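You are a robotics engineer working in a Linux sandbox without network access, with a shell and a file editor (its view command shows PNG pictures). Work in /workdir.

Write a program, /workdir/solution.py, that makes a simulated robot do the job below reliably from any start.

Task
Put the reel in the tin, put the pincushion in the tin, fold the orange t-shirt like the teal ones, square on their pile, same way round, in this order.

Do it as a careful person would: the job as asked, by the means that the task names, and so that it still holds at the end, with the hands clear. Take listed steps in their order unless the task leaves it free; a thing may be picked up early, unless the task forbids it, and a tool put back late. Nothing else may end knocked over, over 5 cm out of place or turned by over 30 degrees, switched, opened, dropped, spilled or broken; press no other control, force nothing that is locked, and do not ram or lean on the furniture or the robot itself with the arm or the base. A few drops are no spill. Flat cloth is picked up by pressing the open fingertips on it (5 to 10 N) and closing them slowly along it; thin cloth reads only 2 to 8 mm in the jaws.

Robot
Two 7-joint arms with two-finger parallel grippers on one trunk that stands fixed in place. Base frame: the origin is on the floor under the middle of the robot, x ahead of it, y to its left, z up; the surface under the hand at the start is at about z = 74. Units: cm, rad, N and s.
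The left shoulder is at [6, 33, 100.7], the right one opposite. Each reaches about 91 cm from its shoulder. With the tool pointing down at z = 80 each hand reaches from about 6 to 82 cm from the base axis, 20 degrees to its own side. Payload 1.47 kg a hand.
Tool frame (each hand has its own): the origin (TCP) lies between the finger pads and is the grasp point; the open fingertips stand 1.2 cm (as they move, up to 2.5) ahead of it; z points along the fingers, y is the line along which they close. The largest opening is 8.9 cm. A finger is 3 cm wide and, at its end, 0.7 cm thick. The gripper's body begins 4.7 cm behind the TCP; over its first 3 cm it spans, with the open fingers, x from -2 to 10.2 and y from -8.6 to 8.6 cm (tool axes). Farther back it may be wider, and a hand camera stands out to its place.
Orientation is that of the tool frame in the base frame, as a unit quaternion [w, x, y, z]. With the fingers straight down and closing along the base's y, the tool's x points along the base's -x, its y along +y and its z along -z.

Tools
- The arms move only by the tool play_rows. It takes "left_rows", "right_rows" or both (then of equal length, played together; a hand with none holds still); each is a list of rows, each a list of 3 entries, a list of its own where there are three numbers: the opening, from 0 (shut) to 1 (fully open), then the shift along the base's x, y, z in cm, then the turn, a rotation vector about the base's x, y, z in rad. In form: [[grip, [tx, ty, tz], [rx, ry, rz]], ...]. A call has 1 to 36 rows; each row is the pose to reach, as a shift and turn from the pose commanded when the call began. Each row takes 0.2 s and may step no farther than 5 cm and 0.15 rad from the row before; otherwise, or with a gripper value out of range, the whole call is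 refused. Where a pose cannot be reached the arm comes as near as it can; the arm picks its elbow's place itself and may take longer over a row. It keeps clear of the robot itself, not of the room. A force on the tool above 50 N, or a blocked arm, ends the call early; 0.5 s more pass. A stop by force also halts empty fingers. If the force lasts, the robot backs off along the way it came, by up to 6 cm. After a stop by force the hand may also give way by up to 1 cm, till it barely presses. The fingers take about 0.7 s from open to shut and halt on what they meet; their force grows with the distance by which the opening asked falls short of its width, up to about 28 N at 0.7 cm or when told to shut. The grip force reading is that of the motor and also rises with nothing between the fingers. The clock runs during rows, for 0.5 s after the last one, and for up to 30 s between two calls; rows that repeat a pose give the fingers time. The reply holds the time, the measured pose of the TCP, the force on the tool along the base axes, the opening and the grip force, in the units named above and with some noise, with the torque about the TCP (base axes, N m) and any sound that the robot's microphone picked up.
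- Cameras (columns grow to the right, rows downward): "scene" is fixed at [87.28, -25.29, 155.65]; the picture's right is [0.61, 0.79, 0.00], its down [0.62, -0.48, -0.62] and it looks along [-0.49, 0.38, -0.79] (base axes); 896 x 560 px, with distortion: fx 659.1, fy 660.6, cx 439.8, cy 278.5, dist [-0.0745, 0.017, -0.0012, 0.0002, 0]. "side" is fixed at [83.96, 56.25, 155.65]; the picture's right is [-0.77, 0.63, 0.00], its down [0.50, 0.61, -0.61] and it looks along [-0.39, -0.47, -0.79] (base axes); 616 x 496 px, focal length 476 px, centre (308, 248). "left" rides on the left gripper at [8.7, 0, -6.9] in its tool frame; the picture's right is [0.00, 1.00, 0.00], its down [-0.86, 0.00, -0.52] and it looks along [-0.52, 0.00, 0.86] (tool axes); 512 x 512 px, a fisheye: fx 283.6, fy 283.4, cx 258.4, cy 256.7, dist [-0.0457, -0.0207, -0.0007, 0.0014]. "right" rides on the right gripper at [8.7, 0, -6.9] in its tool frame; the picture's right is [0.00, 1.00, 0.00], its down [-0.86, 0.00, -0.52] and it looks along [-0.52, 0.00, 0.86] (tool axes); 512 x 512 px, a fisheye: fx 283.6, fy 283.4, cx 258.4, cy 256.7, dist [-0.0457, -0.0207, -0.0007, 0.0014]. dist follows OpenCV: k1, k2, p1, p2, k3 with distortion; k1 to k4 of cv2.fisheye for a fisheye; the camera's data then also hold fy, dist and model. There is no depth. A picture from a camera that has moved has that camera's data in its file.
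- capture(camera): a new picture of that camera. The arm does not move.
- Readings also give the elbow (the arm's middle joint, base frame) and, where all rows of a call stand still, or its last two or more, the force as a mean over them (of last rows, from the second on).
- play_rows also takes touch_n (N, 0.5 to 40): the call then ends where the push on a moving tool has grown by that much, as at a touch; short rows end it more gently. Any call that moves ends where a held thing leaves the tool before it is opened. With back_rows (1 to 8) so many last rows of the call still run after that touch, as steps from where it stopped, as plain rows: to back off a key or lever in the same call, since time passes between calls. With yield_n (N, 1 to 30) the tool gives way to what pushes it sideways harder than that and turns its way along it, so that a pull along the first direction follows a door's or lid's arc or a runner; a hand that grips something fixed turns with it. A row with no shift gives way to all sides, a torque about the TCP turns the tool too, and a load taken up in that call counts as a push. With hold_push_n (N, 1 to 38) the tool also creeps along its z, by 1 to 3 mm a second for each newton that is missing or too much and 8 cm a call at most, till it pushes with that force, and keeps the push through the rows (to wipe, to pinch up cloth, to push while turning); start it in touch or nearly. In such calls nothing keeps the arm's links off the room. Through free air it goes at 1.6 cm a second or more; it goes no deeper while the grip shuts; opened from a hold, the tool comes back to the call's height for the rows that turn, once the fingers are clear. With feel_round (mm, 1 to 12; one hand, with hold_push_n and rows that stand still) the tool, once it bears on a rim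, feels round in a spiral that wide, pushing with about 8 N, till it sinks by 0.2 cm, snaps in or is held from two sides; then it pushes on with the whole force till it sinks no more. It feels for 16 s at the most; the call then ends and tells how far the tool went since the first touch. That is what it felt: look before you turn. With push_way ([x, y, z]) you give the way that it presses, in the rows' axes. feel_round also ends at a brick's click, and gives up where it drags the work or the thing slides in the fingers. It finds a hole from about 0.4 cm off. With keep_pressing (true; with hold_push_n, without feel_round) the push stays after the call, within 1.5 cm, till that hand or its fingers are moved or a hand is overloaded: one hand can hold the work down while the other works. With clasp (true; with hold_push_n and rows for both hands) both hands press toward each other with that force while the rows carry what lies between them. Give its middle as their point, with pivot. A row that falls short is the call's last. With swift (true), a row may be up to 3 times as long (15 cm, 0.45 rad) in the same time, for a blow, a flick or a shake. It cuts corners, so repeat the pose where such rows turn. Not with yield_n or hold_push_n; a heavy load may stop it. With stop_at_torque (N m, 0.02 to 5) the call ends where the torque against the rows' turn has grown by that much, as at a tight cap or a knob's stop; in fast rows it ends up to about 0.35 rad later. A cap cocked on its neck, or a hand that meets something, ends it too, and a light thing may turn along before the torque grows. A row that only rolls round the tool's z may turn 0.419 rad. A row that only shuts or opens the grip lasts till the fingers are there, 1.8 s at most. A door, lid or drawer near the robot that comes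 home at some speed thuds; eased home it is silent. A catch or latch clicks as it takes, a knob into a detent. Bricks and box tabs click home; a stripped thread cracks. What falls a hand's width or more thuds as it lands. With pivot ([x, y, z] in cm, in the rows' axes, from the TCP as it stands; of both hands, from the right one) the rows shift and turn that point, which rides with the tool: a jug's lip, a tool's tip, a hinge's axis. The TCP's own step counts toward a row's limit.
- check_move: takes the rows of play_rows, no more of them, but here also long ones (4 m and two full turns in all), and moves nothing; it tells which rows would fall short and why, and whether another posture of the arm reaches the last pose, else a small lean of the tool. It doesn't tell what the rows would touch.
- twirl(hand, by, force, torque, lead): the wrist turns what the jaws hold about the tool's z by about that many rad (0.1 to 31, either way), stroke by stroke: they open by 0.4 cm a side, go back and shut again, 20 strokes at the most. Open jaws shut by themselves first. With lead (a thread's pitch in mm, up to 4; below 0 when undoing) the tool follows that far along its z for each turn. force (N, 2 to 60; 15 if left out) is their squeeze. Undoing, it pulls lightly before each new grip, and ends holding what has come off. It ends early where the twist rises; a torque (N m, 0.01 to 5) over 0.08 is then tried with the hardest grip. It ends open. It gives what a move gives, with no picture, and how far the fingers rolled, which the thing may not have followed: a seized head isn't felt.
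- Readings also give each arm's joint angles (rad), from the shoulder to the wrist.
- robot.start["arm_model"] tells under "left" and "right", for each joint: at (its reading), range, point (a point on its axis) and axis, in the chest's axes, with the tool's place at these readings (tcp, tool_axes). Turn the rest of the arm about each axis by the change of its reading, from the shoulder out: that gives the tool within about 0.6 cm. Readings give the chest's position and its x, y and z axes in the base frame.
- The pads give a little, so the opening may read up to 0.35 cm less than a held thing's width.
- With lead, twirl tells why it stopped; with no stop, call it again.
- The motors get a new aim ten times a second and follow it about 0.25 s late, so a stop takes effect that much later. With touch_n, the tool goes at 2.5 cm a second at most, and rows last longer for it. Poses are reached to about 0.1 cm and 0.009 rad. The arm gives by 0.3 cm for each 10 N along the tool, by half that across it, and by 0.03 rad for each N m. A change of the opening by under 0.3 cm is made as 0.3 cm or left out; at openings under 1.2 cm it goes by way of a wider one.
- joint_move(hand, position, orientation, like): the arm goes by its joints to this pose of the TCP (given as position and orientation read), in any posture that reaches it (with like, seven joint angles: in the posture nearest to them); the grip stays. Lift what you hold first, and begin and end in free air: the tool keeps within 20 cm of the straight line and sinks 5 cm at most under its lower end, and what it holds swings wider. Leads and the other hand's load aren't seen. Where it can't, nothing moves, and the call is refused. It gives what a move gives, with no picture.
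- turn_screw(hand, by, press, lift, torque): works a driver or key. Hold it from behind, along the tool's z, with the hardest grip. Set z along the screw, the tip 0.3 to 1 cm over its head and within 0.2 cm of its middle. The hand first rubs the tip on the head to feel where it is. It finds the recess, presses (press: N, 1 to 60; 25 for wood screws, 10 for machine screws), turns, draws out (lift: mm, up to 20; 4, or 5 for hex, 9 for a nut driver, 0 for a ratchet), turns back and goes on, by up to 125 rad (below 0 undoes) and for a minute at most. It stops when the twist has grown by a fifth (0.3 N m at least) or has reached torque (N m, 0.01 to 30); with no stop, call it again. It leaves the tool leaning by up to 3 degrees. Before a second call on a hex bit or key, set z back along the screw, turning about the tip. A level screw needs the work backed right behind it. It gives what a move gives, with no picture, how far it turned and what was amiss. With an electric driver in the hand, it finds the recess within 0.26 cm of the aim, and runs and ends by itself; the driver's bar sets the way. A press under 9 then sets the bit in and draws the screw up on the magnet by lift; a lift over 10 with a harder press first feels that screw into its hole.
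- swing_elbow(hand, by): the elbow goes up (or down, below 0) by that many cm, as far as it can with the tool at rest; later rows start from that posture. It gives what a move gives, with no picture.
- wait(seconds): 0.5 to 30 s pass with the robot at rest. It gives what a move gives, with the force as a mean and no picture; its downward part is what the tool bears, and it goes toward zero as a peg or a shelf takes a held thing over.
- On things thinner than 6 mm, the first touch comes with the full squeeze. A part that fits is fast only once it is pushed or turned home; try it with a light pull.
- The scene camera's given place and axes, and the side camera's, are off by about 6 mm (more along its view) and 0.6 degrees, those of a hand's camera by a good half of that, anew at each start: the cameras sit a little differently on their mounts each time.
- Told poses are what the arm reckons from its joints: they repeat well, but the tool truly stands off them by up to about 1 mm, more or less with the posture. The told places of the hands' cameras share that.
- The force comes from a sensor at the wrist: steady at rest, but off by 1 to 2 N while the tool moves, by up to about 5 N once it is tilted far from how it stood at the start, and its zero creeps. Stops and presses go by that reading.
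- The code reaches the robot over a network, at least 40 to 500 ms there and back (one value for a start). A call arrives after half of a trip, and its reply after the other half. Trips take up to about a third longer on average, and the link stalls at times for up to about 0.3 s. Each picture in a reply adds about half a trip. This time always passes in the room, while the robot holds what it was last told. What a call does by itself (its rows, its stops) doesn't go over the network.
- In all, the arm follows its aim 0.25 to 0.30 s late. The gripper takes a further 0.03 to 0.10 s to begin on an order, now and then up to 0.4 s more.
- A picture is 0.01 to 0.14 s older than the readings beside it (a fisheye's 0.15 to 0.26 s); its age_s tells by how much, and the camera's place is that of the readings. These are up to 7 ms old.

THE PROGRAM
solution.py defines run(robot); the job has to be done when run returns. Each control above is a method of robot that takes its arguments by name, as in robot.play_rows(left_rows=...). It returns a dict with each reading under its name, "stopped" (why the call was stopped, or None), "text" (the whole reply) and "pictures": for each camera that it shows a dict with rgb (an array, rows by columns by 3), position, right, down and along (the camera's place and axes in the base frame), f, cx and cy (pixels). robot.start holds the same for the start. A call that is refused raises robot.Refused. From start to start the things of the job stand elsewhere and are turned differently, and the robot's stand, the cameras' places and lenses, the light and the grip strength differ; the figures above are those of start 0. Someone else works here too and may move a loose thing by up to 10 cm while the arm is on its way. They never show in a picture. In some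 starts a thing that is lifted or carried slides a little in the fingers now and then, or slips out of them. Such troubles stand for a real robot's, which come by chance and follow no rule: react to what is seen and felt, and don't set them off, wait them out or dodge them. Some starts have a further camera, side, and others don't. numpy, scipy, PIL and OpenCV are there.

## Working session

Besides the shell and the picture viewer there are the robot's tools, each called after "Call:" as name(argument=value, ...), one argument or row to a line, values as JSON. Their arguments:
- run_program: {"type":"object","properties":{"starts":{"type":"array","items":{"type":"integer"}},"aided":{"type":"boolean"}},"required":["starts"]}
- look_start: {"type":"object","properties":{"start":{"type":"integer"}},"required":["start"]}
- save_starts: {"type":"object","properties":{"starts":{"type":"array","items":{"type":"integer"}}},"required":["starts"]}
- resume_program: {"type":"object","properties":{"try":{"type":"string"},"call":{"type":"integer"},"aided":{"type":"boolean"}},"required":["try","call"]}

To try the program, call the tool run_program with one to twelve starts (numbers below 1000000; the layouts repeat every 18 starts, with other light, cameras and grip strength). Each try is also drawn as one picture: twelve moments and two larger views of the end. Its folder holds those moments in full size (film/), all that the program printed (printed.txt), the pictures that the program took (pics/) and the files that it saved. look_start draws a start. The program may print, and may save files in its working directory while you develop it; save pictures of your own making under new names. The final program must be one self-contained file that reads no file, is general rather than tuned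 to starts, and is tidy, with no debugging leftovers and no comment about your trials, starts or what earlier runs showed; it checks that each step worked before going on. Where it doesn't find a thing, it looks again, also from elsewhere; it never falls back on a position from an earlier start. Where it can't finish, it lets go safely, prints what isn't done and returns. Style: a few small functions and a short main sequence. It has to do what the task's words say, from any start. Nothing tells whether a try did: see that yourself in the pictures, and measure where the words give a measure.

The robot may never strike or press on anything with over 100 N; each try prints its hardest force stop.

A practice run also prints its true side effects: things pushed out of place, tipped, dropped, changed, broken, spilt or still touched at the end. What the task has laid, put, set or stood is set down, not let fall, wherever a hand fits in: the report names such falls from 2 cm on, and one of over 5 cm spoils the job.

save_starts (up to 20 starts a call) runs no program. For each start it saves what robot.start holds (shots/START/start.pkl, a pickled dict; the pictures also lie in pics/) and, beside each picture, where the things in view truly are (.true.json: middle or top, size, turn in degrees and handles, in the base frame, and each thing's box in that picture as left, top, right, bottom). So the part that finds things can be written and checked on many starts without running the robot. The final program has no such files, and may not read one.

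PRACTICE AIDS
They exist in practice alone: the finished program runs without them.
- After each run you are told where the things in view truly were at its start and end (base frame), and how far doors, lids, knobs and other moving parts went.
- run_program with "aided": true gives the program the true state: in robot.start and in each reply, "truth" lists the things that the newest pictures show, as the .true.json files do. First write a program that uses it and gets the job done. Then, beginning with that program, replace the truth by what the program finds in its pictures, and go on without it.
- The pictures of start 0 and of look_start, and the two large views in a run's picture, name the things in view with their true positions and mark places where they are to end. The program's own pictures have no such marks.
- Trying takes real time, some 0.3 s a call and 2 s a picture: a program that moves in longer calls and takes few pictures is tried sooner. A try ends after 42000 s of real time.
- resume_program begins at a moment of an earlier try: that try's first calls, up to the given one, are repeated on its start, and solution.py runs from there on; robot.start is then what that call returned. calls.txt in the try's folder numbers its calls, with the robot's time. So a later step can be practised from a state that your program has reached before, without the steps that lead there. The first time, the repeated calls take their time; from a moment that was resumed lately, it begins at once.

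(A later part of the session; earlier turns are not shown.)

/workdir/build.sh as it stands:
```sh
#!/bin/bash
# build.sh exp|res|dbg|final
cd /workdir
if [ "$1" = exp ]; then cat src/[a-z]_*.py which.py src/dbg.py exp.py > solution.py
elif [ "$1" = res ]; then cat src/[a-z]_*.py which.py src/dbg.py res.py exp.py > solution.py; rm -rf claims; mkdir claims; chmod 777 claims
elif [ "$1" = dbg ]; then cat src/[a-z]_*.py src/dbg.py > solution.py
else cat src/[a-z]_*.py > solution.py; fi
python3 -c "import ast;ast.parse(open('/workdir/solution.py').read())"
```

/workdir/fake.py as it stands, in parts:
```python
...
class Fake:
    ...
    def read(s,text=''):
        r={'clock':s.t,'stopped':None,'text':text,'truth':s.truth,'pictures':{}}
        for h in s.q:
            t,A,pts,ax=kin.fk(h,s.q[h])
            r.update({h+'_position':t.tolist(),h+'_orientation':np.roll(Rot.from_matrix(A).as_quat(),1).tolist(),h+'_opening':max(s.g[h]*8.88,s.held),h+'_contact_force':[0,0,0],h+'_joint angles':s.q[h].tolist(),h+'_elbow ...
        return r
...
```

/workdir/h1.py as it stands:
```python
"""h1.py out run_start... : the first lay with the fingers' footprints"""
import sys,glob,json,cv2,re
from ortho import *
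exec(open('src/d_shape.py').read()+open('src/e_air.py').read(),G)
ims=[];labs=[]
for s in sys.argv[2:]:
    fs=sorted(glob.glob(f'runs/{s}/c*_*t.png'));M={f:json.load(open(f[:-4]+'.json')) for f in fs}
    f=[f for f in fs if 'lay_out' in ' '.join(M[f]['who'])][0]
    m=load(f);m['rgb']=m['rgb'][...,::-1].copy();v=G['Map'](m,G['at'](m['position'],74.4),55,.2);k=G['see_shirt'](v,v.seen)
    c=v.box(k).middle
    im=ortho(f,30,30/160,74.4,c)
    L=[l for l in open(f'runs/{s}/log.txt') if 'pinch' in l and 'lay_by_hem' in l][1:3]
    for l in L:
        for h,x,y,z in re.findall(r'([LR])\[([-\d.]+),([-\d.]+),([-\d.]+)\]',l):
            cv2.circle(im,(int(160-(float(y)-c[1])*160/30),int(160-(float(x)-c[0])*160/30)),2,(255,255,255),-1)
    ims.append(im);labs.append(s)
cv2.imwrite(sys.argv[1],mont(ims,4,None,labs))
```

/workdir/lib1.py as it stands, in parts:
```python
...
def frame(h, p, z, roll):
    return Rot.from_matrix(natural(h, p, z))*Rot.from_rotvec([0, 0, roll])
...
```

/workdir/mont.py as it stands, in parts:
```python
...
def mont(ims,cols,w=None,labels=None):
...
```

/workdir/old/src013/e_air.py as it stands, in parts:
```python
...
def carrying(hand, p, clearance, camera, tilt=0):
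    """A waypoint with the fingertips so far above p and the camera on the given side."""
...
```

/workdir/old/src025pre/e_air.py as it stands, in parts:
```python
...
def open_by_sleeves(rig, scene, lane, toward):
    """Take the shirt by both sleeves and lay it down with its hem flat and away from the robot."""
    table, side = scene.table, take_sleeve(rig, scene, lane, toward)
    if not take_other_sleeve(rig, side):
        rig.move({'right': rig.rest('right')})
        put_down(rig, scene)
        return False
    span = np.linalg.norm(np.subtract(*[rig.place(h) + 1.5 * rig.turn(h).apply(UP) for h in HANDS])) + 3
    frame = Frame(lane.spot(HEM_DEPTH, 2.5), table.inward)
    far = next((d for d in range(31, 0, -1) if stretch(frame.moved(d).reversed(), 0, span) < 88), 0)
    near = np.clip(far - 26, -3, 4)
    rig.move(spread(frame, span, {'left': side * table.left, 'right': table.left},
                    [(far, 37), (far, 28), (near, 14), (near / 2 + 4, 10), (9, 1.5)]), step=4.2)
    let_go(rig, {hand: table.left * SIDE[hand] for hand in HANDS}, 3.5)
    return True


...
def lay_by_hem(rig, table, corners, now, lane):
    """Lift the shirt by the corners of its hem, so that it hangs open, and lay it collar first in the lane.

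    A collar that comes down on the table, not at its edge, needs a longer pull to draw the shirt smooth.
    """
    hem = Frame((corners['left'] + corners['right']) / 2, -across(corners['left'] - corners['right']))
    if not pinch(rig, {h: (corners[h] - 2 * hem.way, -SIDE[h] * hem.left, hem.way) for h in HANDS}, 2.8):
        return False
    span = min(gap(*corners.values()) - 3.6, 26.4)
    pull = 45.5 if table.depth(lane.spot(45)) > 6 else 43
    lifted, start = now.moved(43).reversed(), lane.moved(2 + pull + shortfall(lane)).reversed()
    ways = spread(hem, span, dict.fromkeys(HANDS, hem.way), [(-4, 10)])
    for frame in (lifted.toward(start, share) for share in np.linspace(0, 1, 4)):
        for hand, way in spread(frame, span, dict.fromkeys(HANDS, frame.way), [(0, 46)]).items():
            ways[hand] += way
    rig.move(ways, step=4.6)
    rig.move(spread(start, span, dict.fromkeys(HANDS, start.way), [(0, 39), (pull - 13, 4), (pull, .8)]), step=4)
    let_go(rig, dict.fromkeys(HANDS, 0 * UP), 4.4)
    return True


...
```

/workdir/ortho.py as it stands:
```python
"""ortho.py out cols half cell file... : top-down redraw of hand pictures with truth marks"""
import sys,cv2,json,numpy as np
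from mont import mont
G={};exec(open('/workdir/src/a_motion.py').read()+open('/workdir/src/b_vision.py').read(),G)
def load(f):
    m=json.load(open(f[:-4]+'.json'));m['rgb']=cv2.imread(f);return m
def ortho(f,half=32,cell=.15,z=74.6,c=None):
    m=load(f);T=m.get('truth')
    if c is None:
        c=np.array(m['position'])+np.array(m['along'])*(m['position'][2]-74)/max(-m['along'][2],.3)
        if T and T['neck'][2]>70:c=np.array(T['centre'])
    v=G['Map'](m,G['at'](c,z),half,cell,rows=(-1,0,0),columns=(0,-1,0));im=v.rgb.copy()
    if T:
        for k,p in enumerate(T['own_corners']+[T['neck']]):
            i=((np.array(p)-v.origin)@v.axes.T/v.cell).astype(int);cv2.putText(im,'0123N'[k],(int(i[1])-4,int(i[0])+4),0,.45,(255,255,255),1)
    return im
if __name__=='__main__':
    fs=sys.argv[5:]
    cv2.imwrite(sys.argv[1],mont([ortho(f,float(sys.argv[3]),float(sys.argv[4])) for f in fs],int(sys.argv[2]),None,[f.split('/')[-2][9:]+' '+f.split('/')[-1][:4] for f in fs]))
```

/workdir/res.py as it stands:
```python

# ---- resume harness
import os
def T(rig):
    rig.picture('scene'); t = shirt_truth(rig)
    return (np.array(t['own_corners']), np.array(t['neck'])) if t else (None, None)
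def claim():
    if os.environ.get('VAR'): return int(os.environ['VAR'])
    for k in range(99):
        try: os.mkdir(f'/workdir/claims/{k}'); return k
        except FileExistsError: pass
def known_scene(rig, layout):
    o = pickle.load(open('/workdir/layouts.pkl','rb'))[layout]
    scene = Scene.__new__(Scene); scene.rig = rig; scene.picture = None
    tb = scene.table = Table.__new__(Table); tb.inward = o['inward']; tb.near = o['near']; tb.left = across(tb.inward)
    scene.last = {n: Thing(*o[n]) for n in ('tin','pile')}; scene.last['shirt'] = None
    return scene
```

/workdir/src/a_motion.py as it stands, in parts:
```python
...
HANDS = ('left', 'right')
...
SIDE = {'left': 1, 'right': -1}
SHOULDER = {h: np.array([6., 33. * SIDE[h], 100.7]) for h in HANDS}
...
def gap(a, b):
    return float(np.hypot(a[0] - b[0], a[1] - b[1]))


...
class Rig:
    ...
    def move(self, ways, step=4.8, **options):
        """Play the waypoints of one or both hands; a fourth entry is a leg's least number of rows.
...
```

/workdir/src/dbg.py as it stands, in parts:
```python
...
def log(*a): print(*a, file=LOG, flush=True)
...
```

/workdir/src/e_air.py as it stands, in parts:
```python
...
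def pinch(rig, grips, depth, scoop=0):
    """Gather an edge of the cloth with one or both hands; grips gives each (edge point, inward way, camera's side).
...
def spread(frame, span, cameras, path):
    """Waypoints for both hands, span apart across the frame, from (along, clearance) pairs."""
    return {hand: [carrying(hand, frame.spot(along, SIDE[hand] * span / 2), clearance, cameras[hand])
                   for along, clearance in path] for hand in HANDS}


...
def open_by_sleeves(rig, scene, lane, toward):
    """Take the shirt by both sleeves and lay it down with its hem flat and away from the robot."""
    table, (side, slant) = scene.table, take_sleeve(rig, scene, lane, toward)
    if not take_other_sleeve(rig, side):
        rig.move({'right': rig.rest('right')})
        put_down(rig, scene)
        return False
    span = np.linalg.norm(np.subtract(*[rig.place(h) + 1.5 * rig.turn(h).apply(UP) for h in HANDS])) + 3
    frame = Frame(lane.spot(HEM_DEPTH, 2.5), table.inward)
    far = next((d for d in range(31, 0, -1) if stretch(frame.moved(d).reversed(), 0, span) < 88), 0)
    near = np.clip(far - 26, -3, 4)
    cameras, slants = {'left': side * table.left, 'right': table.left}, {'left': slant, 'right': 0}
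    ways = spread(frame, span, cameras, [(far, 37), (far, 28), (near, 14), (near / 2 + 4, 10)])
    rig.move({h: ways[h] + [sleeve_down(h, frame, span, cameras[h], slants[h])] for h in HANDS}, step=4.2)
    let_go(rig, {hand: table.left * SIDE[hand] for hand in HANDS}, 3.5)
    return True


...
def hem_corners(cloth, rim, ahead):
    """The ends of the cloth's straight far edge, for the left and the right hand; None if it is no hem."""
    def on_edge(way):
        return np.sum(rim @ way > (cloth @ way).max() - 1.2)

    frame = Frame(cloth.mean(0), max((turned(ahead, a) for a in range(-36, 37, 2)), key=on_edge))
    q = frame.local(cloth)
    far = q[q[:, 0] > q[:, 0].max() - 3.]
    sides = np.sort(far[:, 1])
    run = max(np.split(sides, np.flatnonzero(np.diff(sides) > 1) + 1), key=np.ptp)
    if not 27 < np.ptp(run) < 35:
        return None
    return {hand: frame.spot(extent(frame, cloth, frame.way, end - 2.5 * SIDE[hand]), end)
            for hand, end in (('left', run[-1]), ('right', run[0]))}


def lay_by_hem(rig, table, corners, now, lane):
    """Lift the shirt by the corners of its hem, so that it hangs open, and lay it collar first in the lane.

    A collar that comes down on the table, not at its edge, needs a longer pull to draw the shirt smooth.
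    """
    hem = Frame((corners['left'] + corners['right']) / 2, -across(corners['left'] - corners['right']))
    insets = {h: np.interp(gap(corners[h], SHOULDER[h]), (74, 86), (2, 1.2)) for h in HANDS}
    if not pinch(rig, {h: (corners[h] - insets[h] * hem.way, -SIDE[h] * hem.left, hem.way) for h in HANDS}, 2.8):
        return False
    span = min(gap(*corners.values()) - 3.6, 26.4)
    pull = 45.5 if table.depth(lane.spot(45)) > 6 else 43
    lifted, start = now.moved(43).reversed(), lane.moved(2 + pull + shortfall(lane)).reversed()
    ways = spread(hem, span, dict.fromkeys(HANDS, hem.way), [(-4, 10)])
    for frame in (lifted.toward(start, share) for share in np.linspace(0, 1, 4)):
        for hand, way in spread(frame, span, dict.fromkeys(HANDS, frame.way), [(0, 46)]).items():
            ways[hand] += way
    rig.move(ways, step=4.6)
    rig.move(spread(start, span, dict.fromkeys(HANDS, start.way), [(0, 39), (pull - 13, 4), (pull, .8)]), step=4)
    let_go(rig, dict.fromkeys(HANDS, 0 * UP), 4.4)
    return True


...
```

View /workdir/view/a.png

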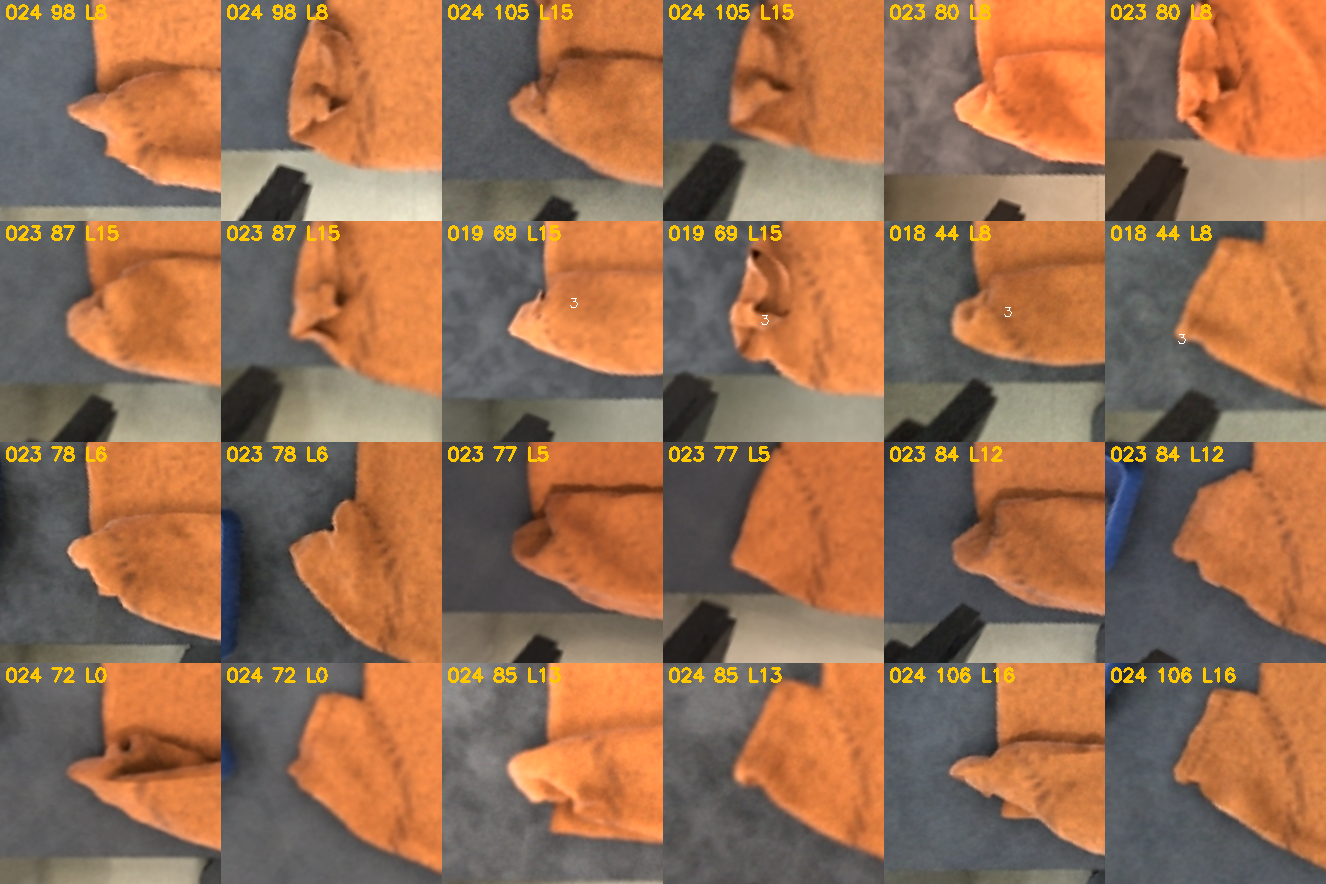

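```bash
cd /workdir && cp old/src025pre/e_air.py src/e_air.py && cp old/src025pre/dbg.py src/dbg.py && python3 - <<'E'
p='src/e_air.py';s=open(p).read()
def rep(a,b):
    global s
    assert s.count(a)==1,a
    s=s.replace(a,b)
rep('''    """Take the shirt by both sleeves and lay it down with its hem flat and away from the robot."""
''','''    """Take the shirt by both sleeves and lay it down with its hem flat and away from the robot.

    A stretched arm will have to lean over its sleeve to reach the hem, so it leaves that nearer to the table's edge.
    """
''')
rep('''    rig.move(spread(frame, span, {'left': side * table.left, 'right': table.left},
                    [(far, 37), (far, 28), (near, 14), (near / 2 + 4, 10), (9, 1.5)]), step=4.2)
''','''    cameras = {'left': side * table.left, 'right': table.left}
    ways = spread(frame, span, cameras, [(far, 37), (far, 28), (near, 14), (near / 2 + 4, 10)])
    for hand, way in ways.items():
        spot = frame.spot(9, SIDE[hand] * span / 2)
        nearer = np.interp(gap(spot, SHOULDER[hand]), (68, 79), (0, 3.5))
        way.append(carrying(hand, spot - nearer * frame.way, 1.5, cameras[hand]))
    rig.move(ways, step=4.2)
''')
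rep('''    if not pinch(rig, {h: (corners[h] - 2 * hem.way, -SIDE[h] * hem.left, hem.way) for h in HANDS}, 2.8):
''','''    insets = {h: np.interp(gap(corners[h], SHOULDER[h]), (74, 86), (2, 1.2)) for h in HANDS}
    if not pinch(rig, {h: (corners[h] - insets[h] * hem.way, -SIDE[h] * hem.left, hem.way) for h in HANDS}, 2.8):
''')
rep("if not 27 < np.ptp(run) < 35:","if not 27 < np.ptp(run) < 33.8:")
open(p,'w').write(s)
E
python3 h1.py view/a.png 024_start76 024_start94 024_start110 024_start101 >/dev/null; cat > h5.py <<'E'
import sys,glob,json,cv2,re
from ortho import *
ims=[];labs=[]
for s in sys.argv[2:]:
    fs=sorted(glob.glob(f'runs/{s}/c*_*t.png'));M={f:json.load(open(f[:-4]+'.json')) for f in fs}
    f=[f for f in fs if 'lay_out' in ' '.join(M[f]['who'])][0]
    L=[l for l in open(f'runs/{s}/log.txt') if 'pinch' in l and 'lay_by_hem' in l][1:3]
    P=[[float(v) for v in re.findall(r'L\[([-\d.]+),([-\d.]+),([-\d.]+)\]',l)[0]] for l in L]
    c=np.array(P[0]);im=ortho(f,12,12/150,74.6,c)
    for x,y,z in P: cv2.circle(im,(int(150-(y-c[1])*150/12),int(150-(x-c[0])*150/12)),2,(255,255,255),-1)
    ims.append(im);labs.append(s)
cv2.imwrite(sys.argv[1],mont(ims,4,None,labs))
E
python3 h5.py view/a.png 024_start76 024_start94 018_start40 017_start22 016_start4 019_start58 024_start110 024_start101
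```

```text
(no output)
```

View /workdir/view/a.png

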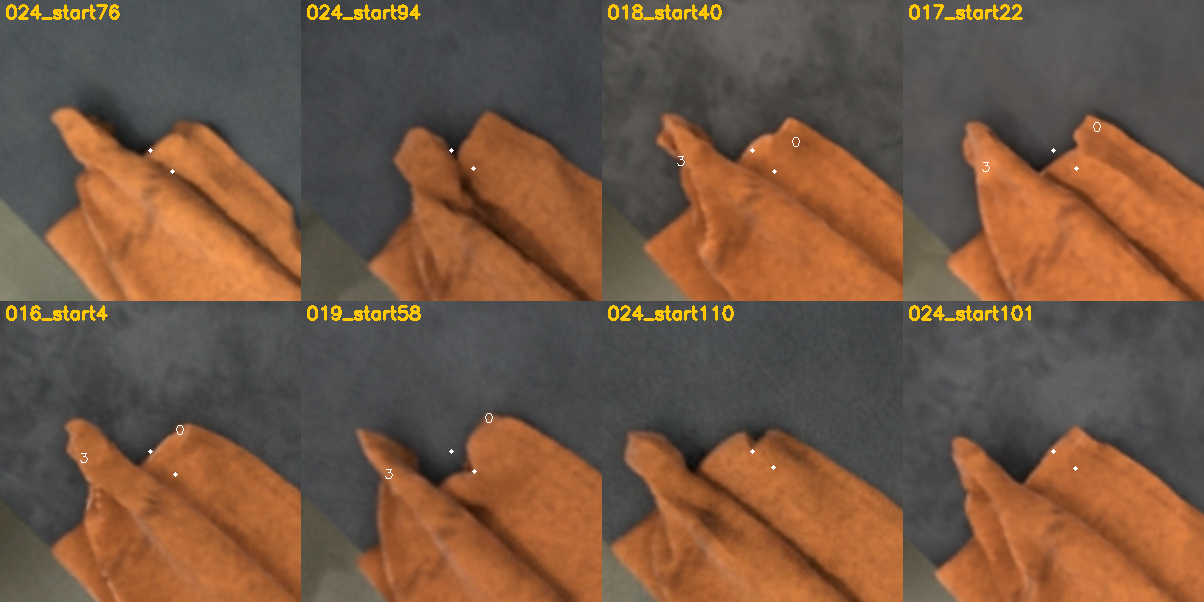

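```bash
cd /workdir; cat src/b_vision.py
```

```text
# ---------------------------------------------------------------- seeing

HUES = {'orange': (12, 34, .4), 'red': (-15, 11, .42), 'blue': (205, 245, .33), 'teal': (145, 194, .25),
        'yellow': (36, 70, .25)}     # from, to, least saturation


def project(picture, points):
    """Pixel columns and rows of points, and whether the camera has a free view of them."""
    axes = np.array([picture['right'], picture['down'], picture['along']], 'f4')
    x, y, z = np.moveaxis((points - np.array(picture['position'])).astype('f4') @ axes.T, -1, 0)
    k = picture.get('dist', np.zeros(5))
    if picture.get('model') == 'fisheye':
        r = np.hypot(x, y) + 1e-6
        theta = np.arctan2(r, z)
        scale = theta * np.polyval([*k[3::-1], 1], theta ** 2) / r
        u, v = x * scale, y * scale
        between_fingers = (np.abs(u) < .29) & (v < .5) & ((picture.get('jaws') or 0) > 8.5)
        free = (theta < 1.) & ((v < .06) | between_fingers)
    else:
        u, v = x / np.maximum(z, 1), y / np.maximum(z, 1)
        r2 = np.minimum(u * u + v * v, 2)
        scale = np.polyval([k[4], k[1], k[0], 1], r2)
        u, v, free = u * scale, v * scale, (z > 1) & (r2 < 1.2)
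    u, v = u * picture['f'] + picture['cx'], v * picture.get('fy', picture['f']) + picture['cy']
    height, width = picture['rgb'].shape[:2]
    return u.astype('f4'), v.astype('f4'), free & (u > 1) & (v > 1) & (u < width - 2) & (v < height - 2)


class Map:
    """A picture redrawn to scale on a square of a plane, level unless other axes are given."""

    def __init__(self, picture, middle, half, cell, rows=(1, 0, 0), columns=(0, 1, 0)):
        self.cell, self.axes = cell, np.array([rows, columns], float)
        self.origin = middle - half * self.axes.sum(0)
        size = int(2 * half / cell) + 1
        self.points = self.spot(np.moveaxis(np.indices((size, size)), 0, -1))
        u, v, self.seen = project(picture, self.points)
        self.rgb = cv2.remap(picture['rgb'], u, v, cv2.INTER_LINEAR)
        hsv = cv2.cvtColor(cv2.blur(self.rgb.astype('f4') / 255, (2, 2)), cv2.COLOR_RGB2HSV)
        self.hue, self.saturation, self.value = (hsv[..., 0] + 30) % 360 - 30, hsv[..., 1], hsv[..., 2]

    def spot(self, index):
        return self.origin + np.asarray(index) @ self.axes * self.cell

    def colour(self, name):
        low, high, strength = HUES[name]
        return (self.hue > low) & (self.hue < high) & (self.saturation > strength) & (self.value > .1) & self.seen

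    def morph(self, mask, operation, width):
        size = int(width / self.cell) | 1
        disc = cv2.getStructuringElement(cv2.MORPH_ELLIPSE, (size, size))
        return cv2.morphologyEx(mask.astype('u1'), operation, disc) > 0

    def area(self, mask):
        return mask.sum() * self.cell ** 2

    def blobs(self, mask, least, most=np.inf):
        """The filled patches of a mask with an area in the given range, largest first."""
        labels, _ = ndimage.label(ndimage.binary_fill_holes(mask))
        areas = np.bincount(labels.ravel()) * self.cell ** 2
        return [labels == i for i in np.argsort(-areas) if i and least < areas[i] < most]

    def whole(self, mask):
        """Whether a patch lies entirely within what was seen."""
        rim = ndimage.binary_dilation(mask, iterations=2)
        return self.seen[rim].all() and not (rim[[0, -1]].any() or rim[:, [0, -1]].any())

    def box(self, mask):
        """Middle, long direction, length and width of the smallest rectangle round a patch."""
        middle, (a, b), turn = cv2.minAreaRect(np.argwhere(mask).astype('f4'))
        turn = np.radians(turn if a >= b else turn + 90)
        return Thing(self.spot(middle), np.array([np.cos(turn), np.sin(turn)]) @ self.axes,
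                     (max(a, b) + .5) * self.cell, (min(a, b) + .5) * self.cell)


class Thing:
    """A rectangle on the table."""

    def __init__(self, middle, way, length, width):
        self.middle, self.way, self.length, self.width = middle, way, length, width

    def distance(self, points):
        """How far points lie outside the rectangle (below 0: inside)."""
        offset = points - self.middle
        along = np.abs(offset @ self.way) - self.length / 2
        side = np.abs(offset @ across(self.way)) - self.width / 2
        return np.hypot(np.maximum(along, 0), np.maximum(side, 0)) + np.minimum(np.maximum(along, side), 0)

    def outline(self):
        grid = np.linspace(-.5, .5, 5)
        return np.array([self.middle + a * self.length * self.way + b * self.width * across(self.way)
                         for a in grid for b in grid if .5 in (abs(a), abs(b))])


def brightness_steps(picture):
    """Places in the table's plane where bright meets dark, each with the way to the dark side."""
    view = Map(picture, np.array([50, -15, TABLE]), 80, .5)
    slope = np.stack(np.gradient(cv2.GaussianBlur(np.log(view.value + .03), (0, 0), 1.5)), -1)
    steep = np.linalg.norm(slope, axis=-1)
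    strong = ndimage.binary_erosion(view.seen, iterations=5) & (steep > .035) & ~view.morph(
        view.saturation > .4, cv2.MORPH_DILATE, 4)
    return np.hstack([view.points[strong][:, :2], -slope[strong] / steep[strong][:, None]])


def longest_step(steps, way):
    """The weight and the place along way of the longest straight step that gets darker that way."""
    votes, places = np.histogram(steps[steps[:, 2:] @ way[:2] > .97, :2] @ way[:2], np.arange(28, 70, .5))
    votes = ndimage.gaussian_filter1d(votes.astype(float), 2)
    return votes.max(), places[votes.argmax()] + .25


class Table:
    """The table's near edge: the longest straight step from bright floor to dark top."""

    def __init__(self, pictures):
        steps = np.concatenate([brightness_steps(picture) for picture in pictures])
        ways = [turned([1, 0, 0], degrees) for degrees in np.arange(-65, 65.1, .5)]
        self.inward = max(ways, key=lambda way: longest_step(steps, way)[0])
        self.left = across(self.inward)
        weight, self.near = longest_step(steps, self.inward)
        if not weight:
            raise Failed("the table's edge was not found")

    def free_to_right(self, picture, p):
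        """How far to the right of the teal pile at p the dark top is seen to go on."""
        view = Map(picture, self.spot(p @ self.left - 28, 30), 28, .5, rows=-self.left, columns=self.inward)
        least = view.rgb.min(-1)
        band = view.seen & (self.depth(view.points) < 32) & ~view.morph(view.colour('teal'), cv2.MORPH_DILATE, 3)
        dark = band & (least < 1.3 * np.median(least[:32][band[:32]]))
        return 12 + view.cell * np.argmax(np.r_[dark.sum(1) <= .7 * band.sum(1), True][24:])

    def depth(self, points):
        return points @ self.inward - self.near

    def spot(self, sideways, depth, height=0.):
        return self.left * sideways + self.inward * (self.near + depth) + UP * (TABLE + height)

    def covers(self, points):
        return (self.depth(points) > -2) & (self.depth(points) < 66)


def see_small(view, on_table, colour):
    """The reel (orange, with pale ends) or the pincushion (red, on a pale base)."""
    coloured = view.colour(colour) & on_table
    if colour == 'red':
        found = view.blobs(view.morph(coloured, cv2.MORPH_OPEN, 1.2), 5, 30)
    else:
        least = view.rgb.min(-1)
        pale = (least > 1.35 * np.median(least[on_table & view.seen])) & on_table
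        shirt = view.morph(view.morph(coloured, cv2.MORPH_CLOSE, .6), cv2.MORPH_OPEN, 5)
        coloured &= ~view.morph(shirt, cv2.MORPH_DILATE, 1)
        pale &= view.morph(coloured, cv2.MORPH_DILATE, 2)
        found = view.blobs(view.morph(view.morph(coloured | pale, cv2.MORPH_CLOSE, .6), cv2.MORPH_OPEN, 1.6), 5, 30)
        found = [b for b in found if view.area(b & pale) > .35 and view.area(b & coloured) > 2]
        found.sort(key=lambda b: -view.area(b & pale))
    return next((view.box(b) for b in found if view.whole(b)), None)


def see_tin(view, on_table):
    mask = view.morph(view.colour('blue') & on_table, cv2.MORPH_CLOSE, 1.5)
    found = view.blobs(view.morph(mask, cv2.MORPH_OPEN, .8), 90, 280)
    return next((view.box(b) for b in found if view.whole(b)), None)


def see_pile(view, on_table):
    """The teal pile, with its direction toward the collar."""
    found = view.blobs(view.morph(view.colour('teal') & on_table, cv2.MORPH_OPEN, 2), 250, 800)
    if not found or not view.whole(found[0]):
        return None
    pile = view.box(found[0])
    shade = np.log(view.value + .03)
    marks = np.abs(ndimage.gaussian_filter(shade, .3 / view.cell) - ndimage.gaussian_filter(shade, 1. / view.cell))
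    ends = [Thing(pile.middle + sign * 5.5 * pile.way, pile.way, 6, 11).distance(view.points) < 0 for sign in (1, -1)]
    if marks[ends[1]].mean() > marks[ends[0]].mean():
        pile.way = -pile.way
    return pile


def see_shirt(view, on_table, colours=('orange',)):
    """The largest patch of cloth in the given colours, or None."""
    mask = view.morph(np.any([view.colour(name) for name in colours], axis=0) & on_table, cv2.MORPH_CLOSE, .8)
    found = view.blobs(view.morph(mask, cv2.MORPH_OPEN, .8), 120)
    return found[0] if found else None


def see_heap(view, on_table):
    mask = see_shirt(view, on_table)
    return view.box(mask) if mask is not None and view.whole(mask) else None


SEEN_AT = {'reel': 1.6, 'pincushion': 2.2, 'tin': 3.2, 'pile': 4., 'shirt': 1.}    # height of each outline


def see(name, picture, table, near=None):
    """Find a thing in a picture, near a given place or anywhere on the table; None if it isn't there."""
    z = TABLE + SEEN_AT[name]
    if near is None:
        view = Map(picture, at(picture['position'], z), 55, .25)
    else:
        view = Map(picture, at(near, z), 34 if name in ('pile', 'shirt') else 22, .15)
    on_table = table.covers(view.points) & view.seen
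    if not on_table.any():
        return None
    if name in ('reel', 'pincushion'):
        return see_small(view, on_table, 'orange' if name == 'reel' else 'red')
    return {'tin': see_tin, 'pile': see_pile, 'shirt': see_heap}[name](view, on_table)
```

```bash
cd /workdir && cat src/c_tin.py; ./build.sh dbg; for l in 0 2 4 8 11 15 16; do (D=$l V=1 python3 dry.py $l > /tmp/dry_$l.txt 2>&1 &) ; done; sleep 45; for l in 0 2 4 8 11 15 16; do echo L$l $(grep -E '^  t |Error|Not done' /tmp/dry_$l.txt); grep -E 'open_by|lay_by' /tmp/dry_$l.txt | cut -c1-170; done; grep -E "open_by_sleeves|pinch.*lay_by" /tmp/dry4/log.txt | cut -c1-250
```

```text
# ---------------------------------------------------------------- looking round

def overlook(hand, target, height):
    """A pose from which the hand's camera sees the target from about that far above."""
    way = outward(hand, target)
    for tilt in range(8, 71, 2) if gap(target, SHOULDER[hand]) > 53 else range(8, -25, -2):
        z, sight = lean(way, tilt), lean(way, tilt - 8)
        eye = at(target, TABLE) - sight * height
        p = eye - 8.7 * wrist_axes(hand, eye, z)[:, 0] + 6.9 * z
        cramp = max(0, 33 - wrist(hand, p, z) @ way)
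        p += way * cramp
        if cramp < 1 and np.linalg.norm(wrist(hand, p, z)) < REACH:
            break
    return p, rolled(hand, p, z, 0)


class Scene:
    """What is known of the table and where the things were last seen."""

    def __init__(self, rig):
        self.rig, self.last, self.picture = rig, {}, None
        pictures = [rig.picture(h, fresh=False) for h in HANDS]
        rig.unwind()
        pictures = [rig.picture(h) for h in HANDS] + pictures
        self.table = Table(pictures)
        for name in SEEN_AT:
            self.last[name] = next(filter(None, (see(name, p, self.table) for p in pictures)), None)

    def view(self, target, height, hand=None):
        """A picture of the target from above, taken by the given hand or else the nearer one."""
        hand = hand or nearest_hand(target)
        aim = {hand: overlook(hand, target, height)}
        if not self.rig.reach(aim):
            self.rig.reach(aim)
        self.picture = self.rig.picture(hand)
        return self.picture

    def find(self, name, hand=None):
        """Look closely at a thing where it was last seen; if it isn't there, search the table."""
        height = 40 if name in ('pile', 'shirt') else 30
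        hands = [hand] if hand else HANDS
        lookouts = [(h, SHOULDER[h] + far * np.array([np.cos(a), np.sin(a), 0]))
                    for far in (60, 76) for a in (0, -.8, .6) for h in hands if a * SIDE[h] < .5 or h == 'right']
        for lookout in [None] + lookouts:
            if lookout:
                self.last[name] = see(name, self.view(lookout[1], 46, lookout[0]), self.table) or self.last[name]
            for _ in range(3):
                guess = self.last[name]
                if guess is None:
                    break
                self.last[name] = thing = see(name, self.view(guess.middle, height, hand), self.table, guess.middle)
                if thing and gap(thing.middle, guess.middle) < 5:
                    return thing
        raise Failed(f'the {name} was not found')


# ---------------------------------------------------------------- reel and pincushion

def standing(p, turn, clearance):
    """The TCP's place when the pads' ends are at p and the fingertips clear the table by so much."""
    z = turn.apply(UP)
    return at(p - 1.2 * z, TABLE + clearance - TIPS * z[2] + 1.5 * np.hypot(z[0], z[1]))


def tilt_of(turn):
    return np.degrees(np.arccos(np.clip(-turn.apply(UP)[2], -1, 1)))


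def grips(name, thing, hand, picture):
    """Ways to take a thing as (orientation, width), those with free room and little lean first."""
    view = Map(picture, thing.middle, 9, .2)
    clutter = (view.saturation > .35) & (thing.distance(view.points) > .8)
    if name == 'reel':
        ways = [(across(thing.way), 3., 0), (thing.way, 4.4, 12)]
    else:
        ways = [(Rot.from_rotvec(UP * a).apply(across(outward(hand, thing.middle))), 4.2, 5 * abs(a))
                for a in np.linspace(-1.5, 1.5, 9)]
    rated = []
    for closing, width, dislike in ways:
        turn = upright(hand, at(thing.middle, TABLE + 6), closing)
        if turn is not None:
            fingers = Thing(thing.middle, closing, width + 5, 3.6).distance(view.points) < 0
            rated.append((dislike + tilt_of(turn) + 8 * view.area(clutter & fingers), turn, width))
    return [r[1:] for r in sorted(rated, key=lambda r: r[0])]


def holds(rig, hand, width):
    return abs(rig.opening(hand) - width) < 1.6


def pick(rig, scene, name, hand):
    """Take the reel or the pincushion; returns its width in the jaws and the tool's lean, or None."""
    thing = scene.find(name, hand)
    ways = grips(name, thing, hand, rig.picture(hand))
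    if not ways:
        return None
    turn, width = ways[0]
    p = standing(thing.middle, turn, .4)
    rig.reach({hand: (p + 7 * UP, turn, width + 2.2)})
    again = see(name, rig.picture(hand), scene.table, thing.middle)
    if again and gap(again.middle, thing.middle) > 1.5:
        scene.last[name] = again
        return None
    rig.move({hand: (p, turn, None)}, step=2, touch_n=6)
    if rig.place(hand)[2] < p[2] + .8:
        rig.move({hand: (None, None, 0, 2)})
    if rig.jaws[hand] or not holds(rig, hand, width):
        rig.move({hand: [(None, None, width + 2.2), (p + 10 * UP, None, None)]})
        return None
    rig.move({hand: (p + 10 * UP, None, None)}, step=2.5)
    return width, tilt_of(turn)


def set_down(rig, hand, spot, turn, floor, width):
    """Lower what the hand holds until it stands on the floor at spot, let go and rise."""
    p = standing(spot, turn, floor + .4)
    rig.reach({hand: (p + 8 * UP, turn)})
    if holds(rig, hand, width):
        rig.move({hand: (p + 3.5 * UP, turn, None)}, step=2.5)
        rig.move({hand: (p - .3 * UP, turn, None)}, step=1, touch_n=3)
        rig.move({hand: [(None, None, width + 1.4, 3), (p + 10 * UP, None, None)]}, step=2.5)
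    rig.move({hand: (None, None, OPEN)})


def free_spot(scene, hand):
    """A clear place on the table that both hands reach, for passing a thing on."""
    spots = np.array([scene.table.spot(s, d) for s in range(-50, 51, 2) for d in range(6, 30, 2)])
    room = np.min([t.distance(spots) for t in scene.last.values() if t], axis=0)
    far = [max(gap(p, SHOULDER[OTHER[hand]]), gap(p, SHOULDER[hand])) for p in spots]
    return spots[np.argmin(far + 10 * np.maximum(7 - room, 0))]


def slot(scene, name, tin):
    """The place in the tin for a thing: in the half that the other thing leaves free."""
    other = scene.last['reel' if name == 'pincushion' else 'pincushion']
    inside = other and tin.distance(other.middle) < 0
    halves = [tin.middle + sign * 2.9 * tin.way for sign in (1, -1)]
    return max(halves, key=lambda p: gap(p, other.middle) if inside else -np.linalg.norm(p[:2]))


def put_in_tin(rig, scene, name):
    for _ in range(8):
        tin = scene.find('tin')
        thing = scene.find(name)
        if tin.distance(thing.middle) < -1:
            return
        hand = nearest_hand(thing.middle, tin.middle)
        passing = max(gap(t.middle, SHOULDER[hand]) for t in (thing, tin)) > 78
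        hand = nearest_hand(thing.middle) if passing else hand
        passing = passing and hand != nearest_hand(tin.middle)
        held = pick(rig, scene, name, hand)
        if not held:
            rig.move({hand: (None, None, OPEN)})
            continue
        width, tilt = held
        if passing:
            spot = free_spot(scene, hand)
            closings, floor = [across(outward(hand, spot))], 0
        else:
            tin = scene.find('tin', hand)
            spot, closings, floor = slot(scene, name, tin), [across(tin.way), tin.way], .4
        turns = [upright(hand, at(spot, TABLE + 8), c, tilt) for c in closings]
        turn = min((t for t in turns if t is not None), key=lambda t: tilt_of(t) // 12)
        set_down(rig, hand, spot, turn, floor, width)
        scene.last[name] = Thing(spot, tin.way, 4, 4)
    raise Failed(f'the {name} could not be put in the tin')
L0 t 194
L2 t 249
L4 t 249
L8 t 218
L11 t 250
L15 t 213
L16 t 216
#28 play_ 23 ['take_other_sleeve:1146', 'open_by_sleeves:1169'] t=51.4 r=2 L[59.0,17.0,131.0] F[0.0,0.0,0.0] o=0.3 e=30 q=[0.4,0.2,-0.1,0.9,0.0,1.6,-0.8] R[49.3,-3.8,92.0] F[0.0,0.0,0.0] o=8.88 e=-27 q=[0.9,0.2,-0.4,2.7,-0.1,-0.7,0.1]
#33 play_ 7 ['take_other_sleeve:1156', 'open_by_sleeves:1169'] t=55.5 r=3 R[58.1,10.4,94.3] F[0.0,0.0,0.0] o=0.3 e=-19 q=[0.8,0.6,-0.1,2.1,-0.0,-0.8,0.1]
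#34 pic c034_scene ['snap:1628', 'open_by_sleeves:1169'] 
#35 play_ 35 ['open_by_sleeves:1183', 'lay_out:1256'] t=63.0 r=3 L[58.7,-20.4,78.0] F[0.0,0.0,0.0] o=0.3 e=14 q=[0.8,1.1,0.1,1.0,-0.1,0.8,-1.5] R[34.8,-51.9,78.0] F[0.0,0.0,0.0] o=0.3 e=-36 q=[-0.4,0.0,-0.2,2.6,0.0,0.6,-1.4]
#36 play_ 5 ['let_go:1034', 'open_by_sleeves:1184'] t=64.5 r=3 L[59.4,-19.7,87.4] F[0.0,0.0,0.0] o=3.5 e=15 q=[0.7,0.9,0.1,1.0,-0.1,1.0,-1.5] R[34.1,-52.6,87.1] F[0.0,0.0,0.0] o=3.5 e=-33 q=[-0.5,-0.2,-0.1,2.6,-0.0,0.9,-1.4]
#39 play_ 17 ['pinch:1013', 'lay_by_hem:1213'] t=75.3 r=4 L[59.4,-21.2,81.5] F[0.0,0.0,0.0] o=4.699999999999999 e=14 q=[0.7,1.0,0.1,1.1,-0.2,0.8,0.2] R[40.7,-45.3,81.4] F[0.0,0.0,0.0] o=4.699999999999999 e=-34 q=[-0.4,-0.1,0.1,2.6,0.0,0.6,0.3]
#40 play_ 4 ['pinch:1015', 'lay_by_hem:1213'] t=76.6 r=4 L[59.4,-21.2,76.5] F[0.0,0.0,0.0] o=4.699999999999999 e=13 q=[0.7,1.1,0.1,1.1,-0.2,0.7,0.2] R[40.7,-45.3,76.3] F[0.0,0.0,0.0] o=4.699999999999999 e=-36 q=[-0.4,0.1,0.1,2.6,-0.0,0.4,0.3]
#41 play_ 4 ['pinch:1020', 'lay_by_hem:1213'] t=77.9 r=4 L[57.9,-23.0,76.2] F[0.0,0.0,0.0] o=0.3 e=12 q=[0.8,1.1,0.1,1.0,-0.2,0.7,0.3] R[42.1,-43.4,76.0] F[0.0,0.0,0.0] o=0.3 e=-36 q=[-0.4,0.1,0.1,2.6,-0.0,0.4,0.4]
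```

```bash
cd /workdir && ./build.sh final && rm -rf old/src025 && cp -r src old/src025 && cp solution.py old/final025.py && wc -l solution.py && grep -nE "open\(|truth|pickle|json|log\(" solution.py | grep -v "np.log" ; awk 'length>130' solution.py | wc -l; python3 -m pyflakes solution.py 2>&1 | head; md5sum solution.py
```

```text
1580 solution.py
0
python3.13: No module named pyflakes
557896455b357f9620ca271fcf860f1f  solution.py
```

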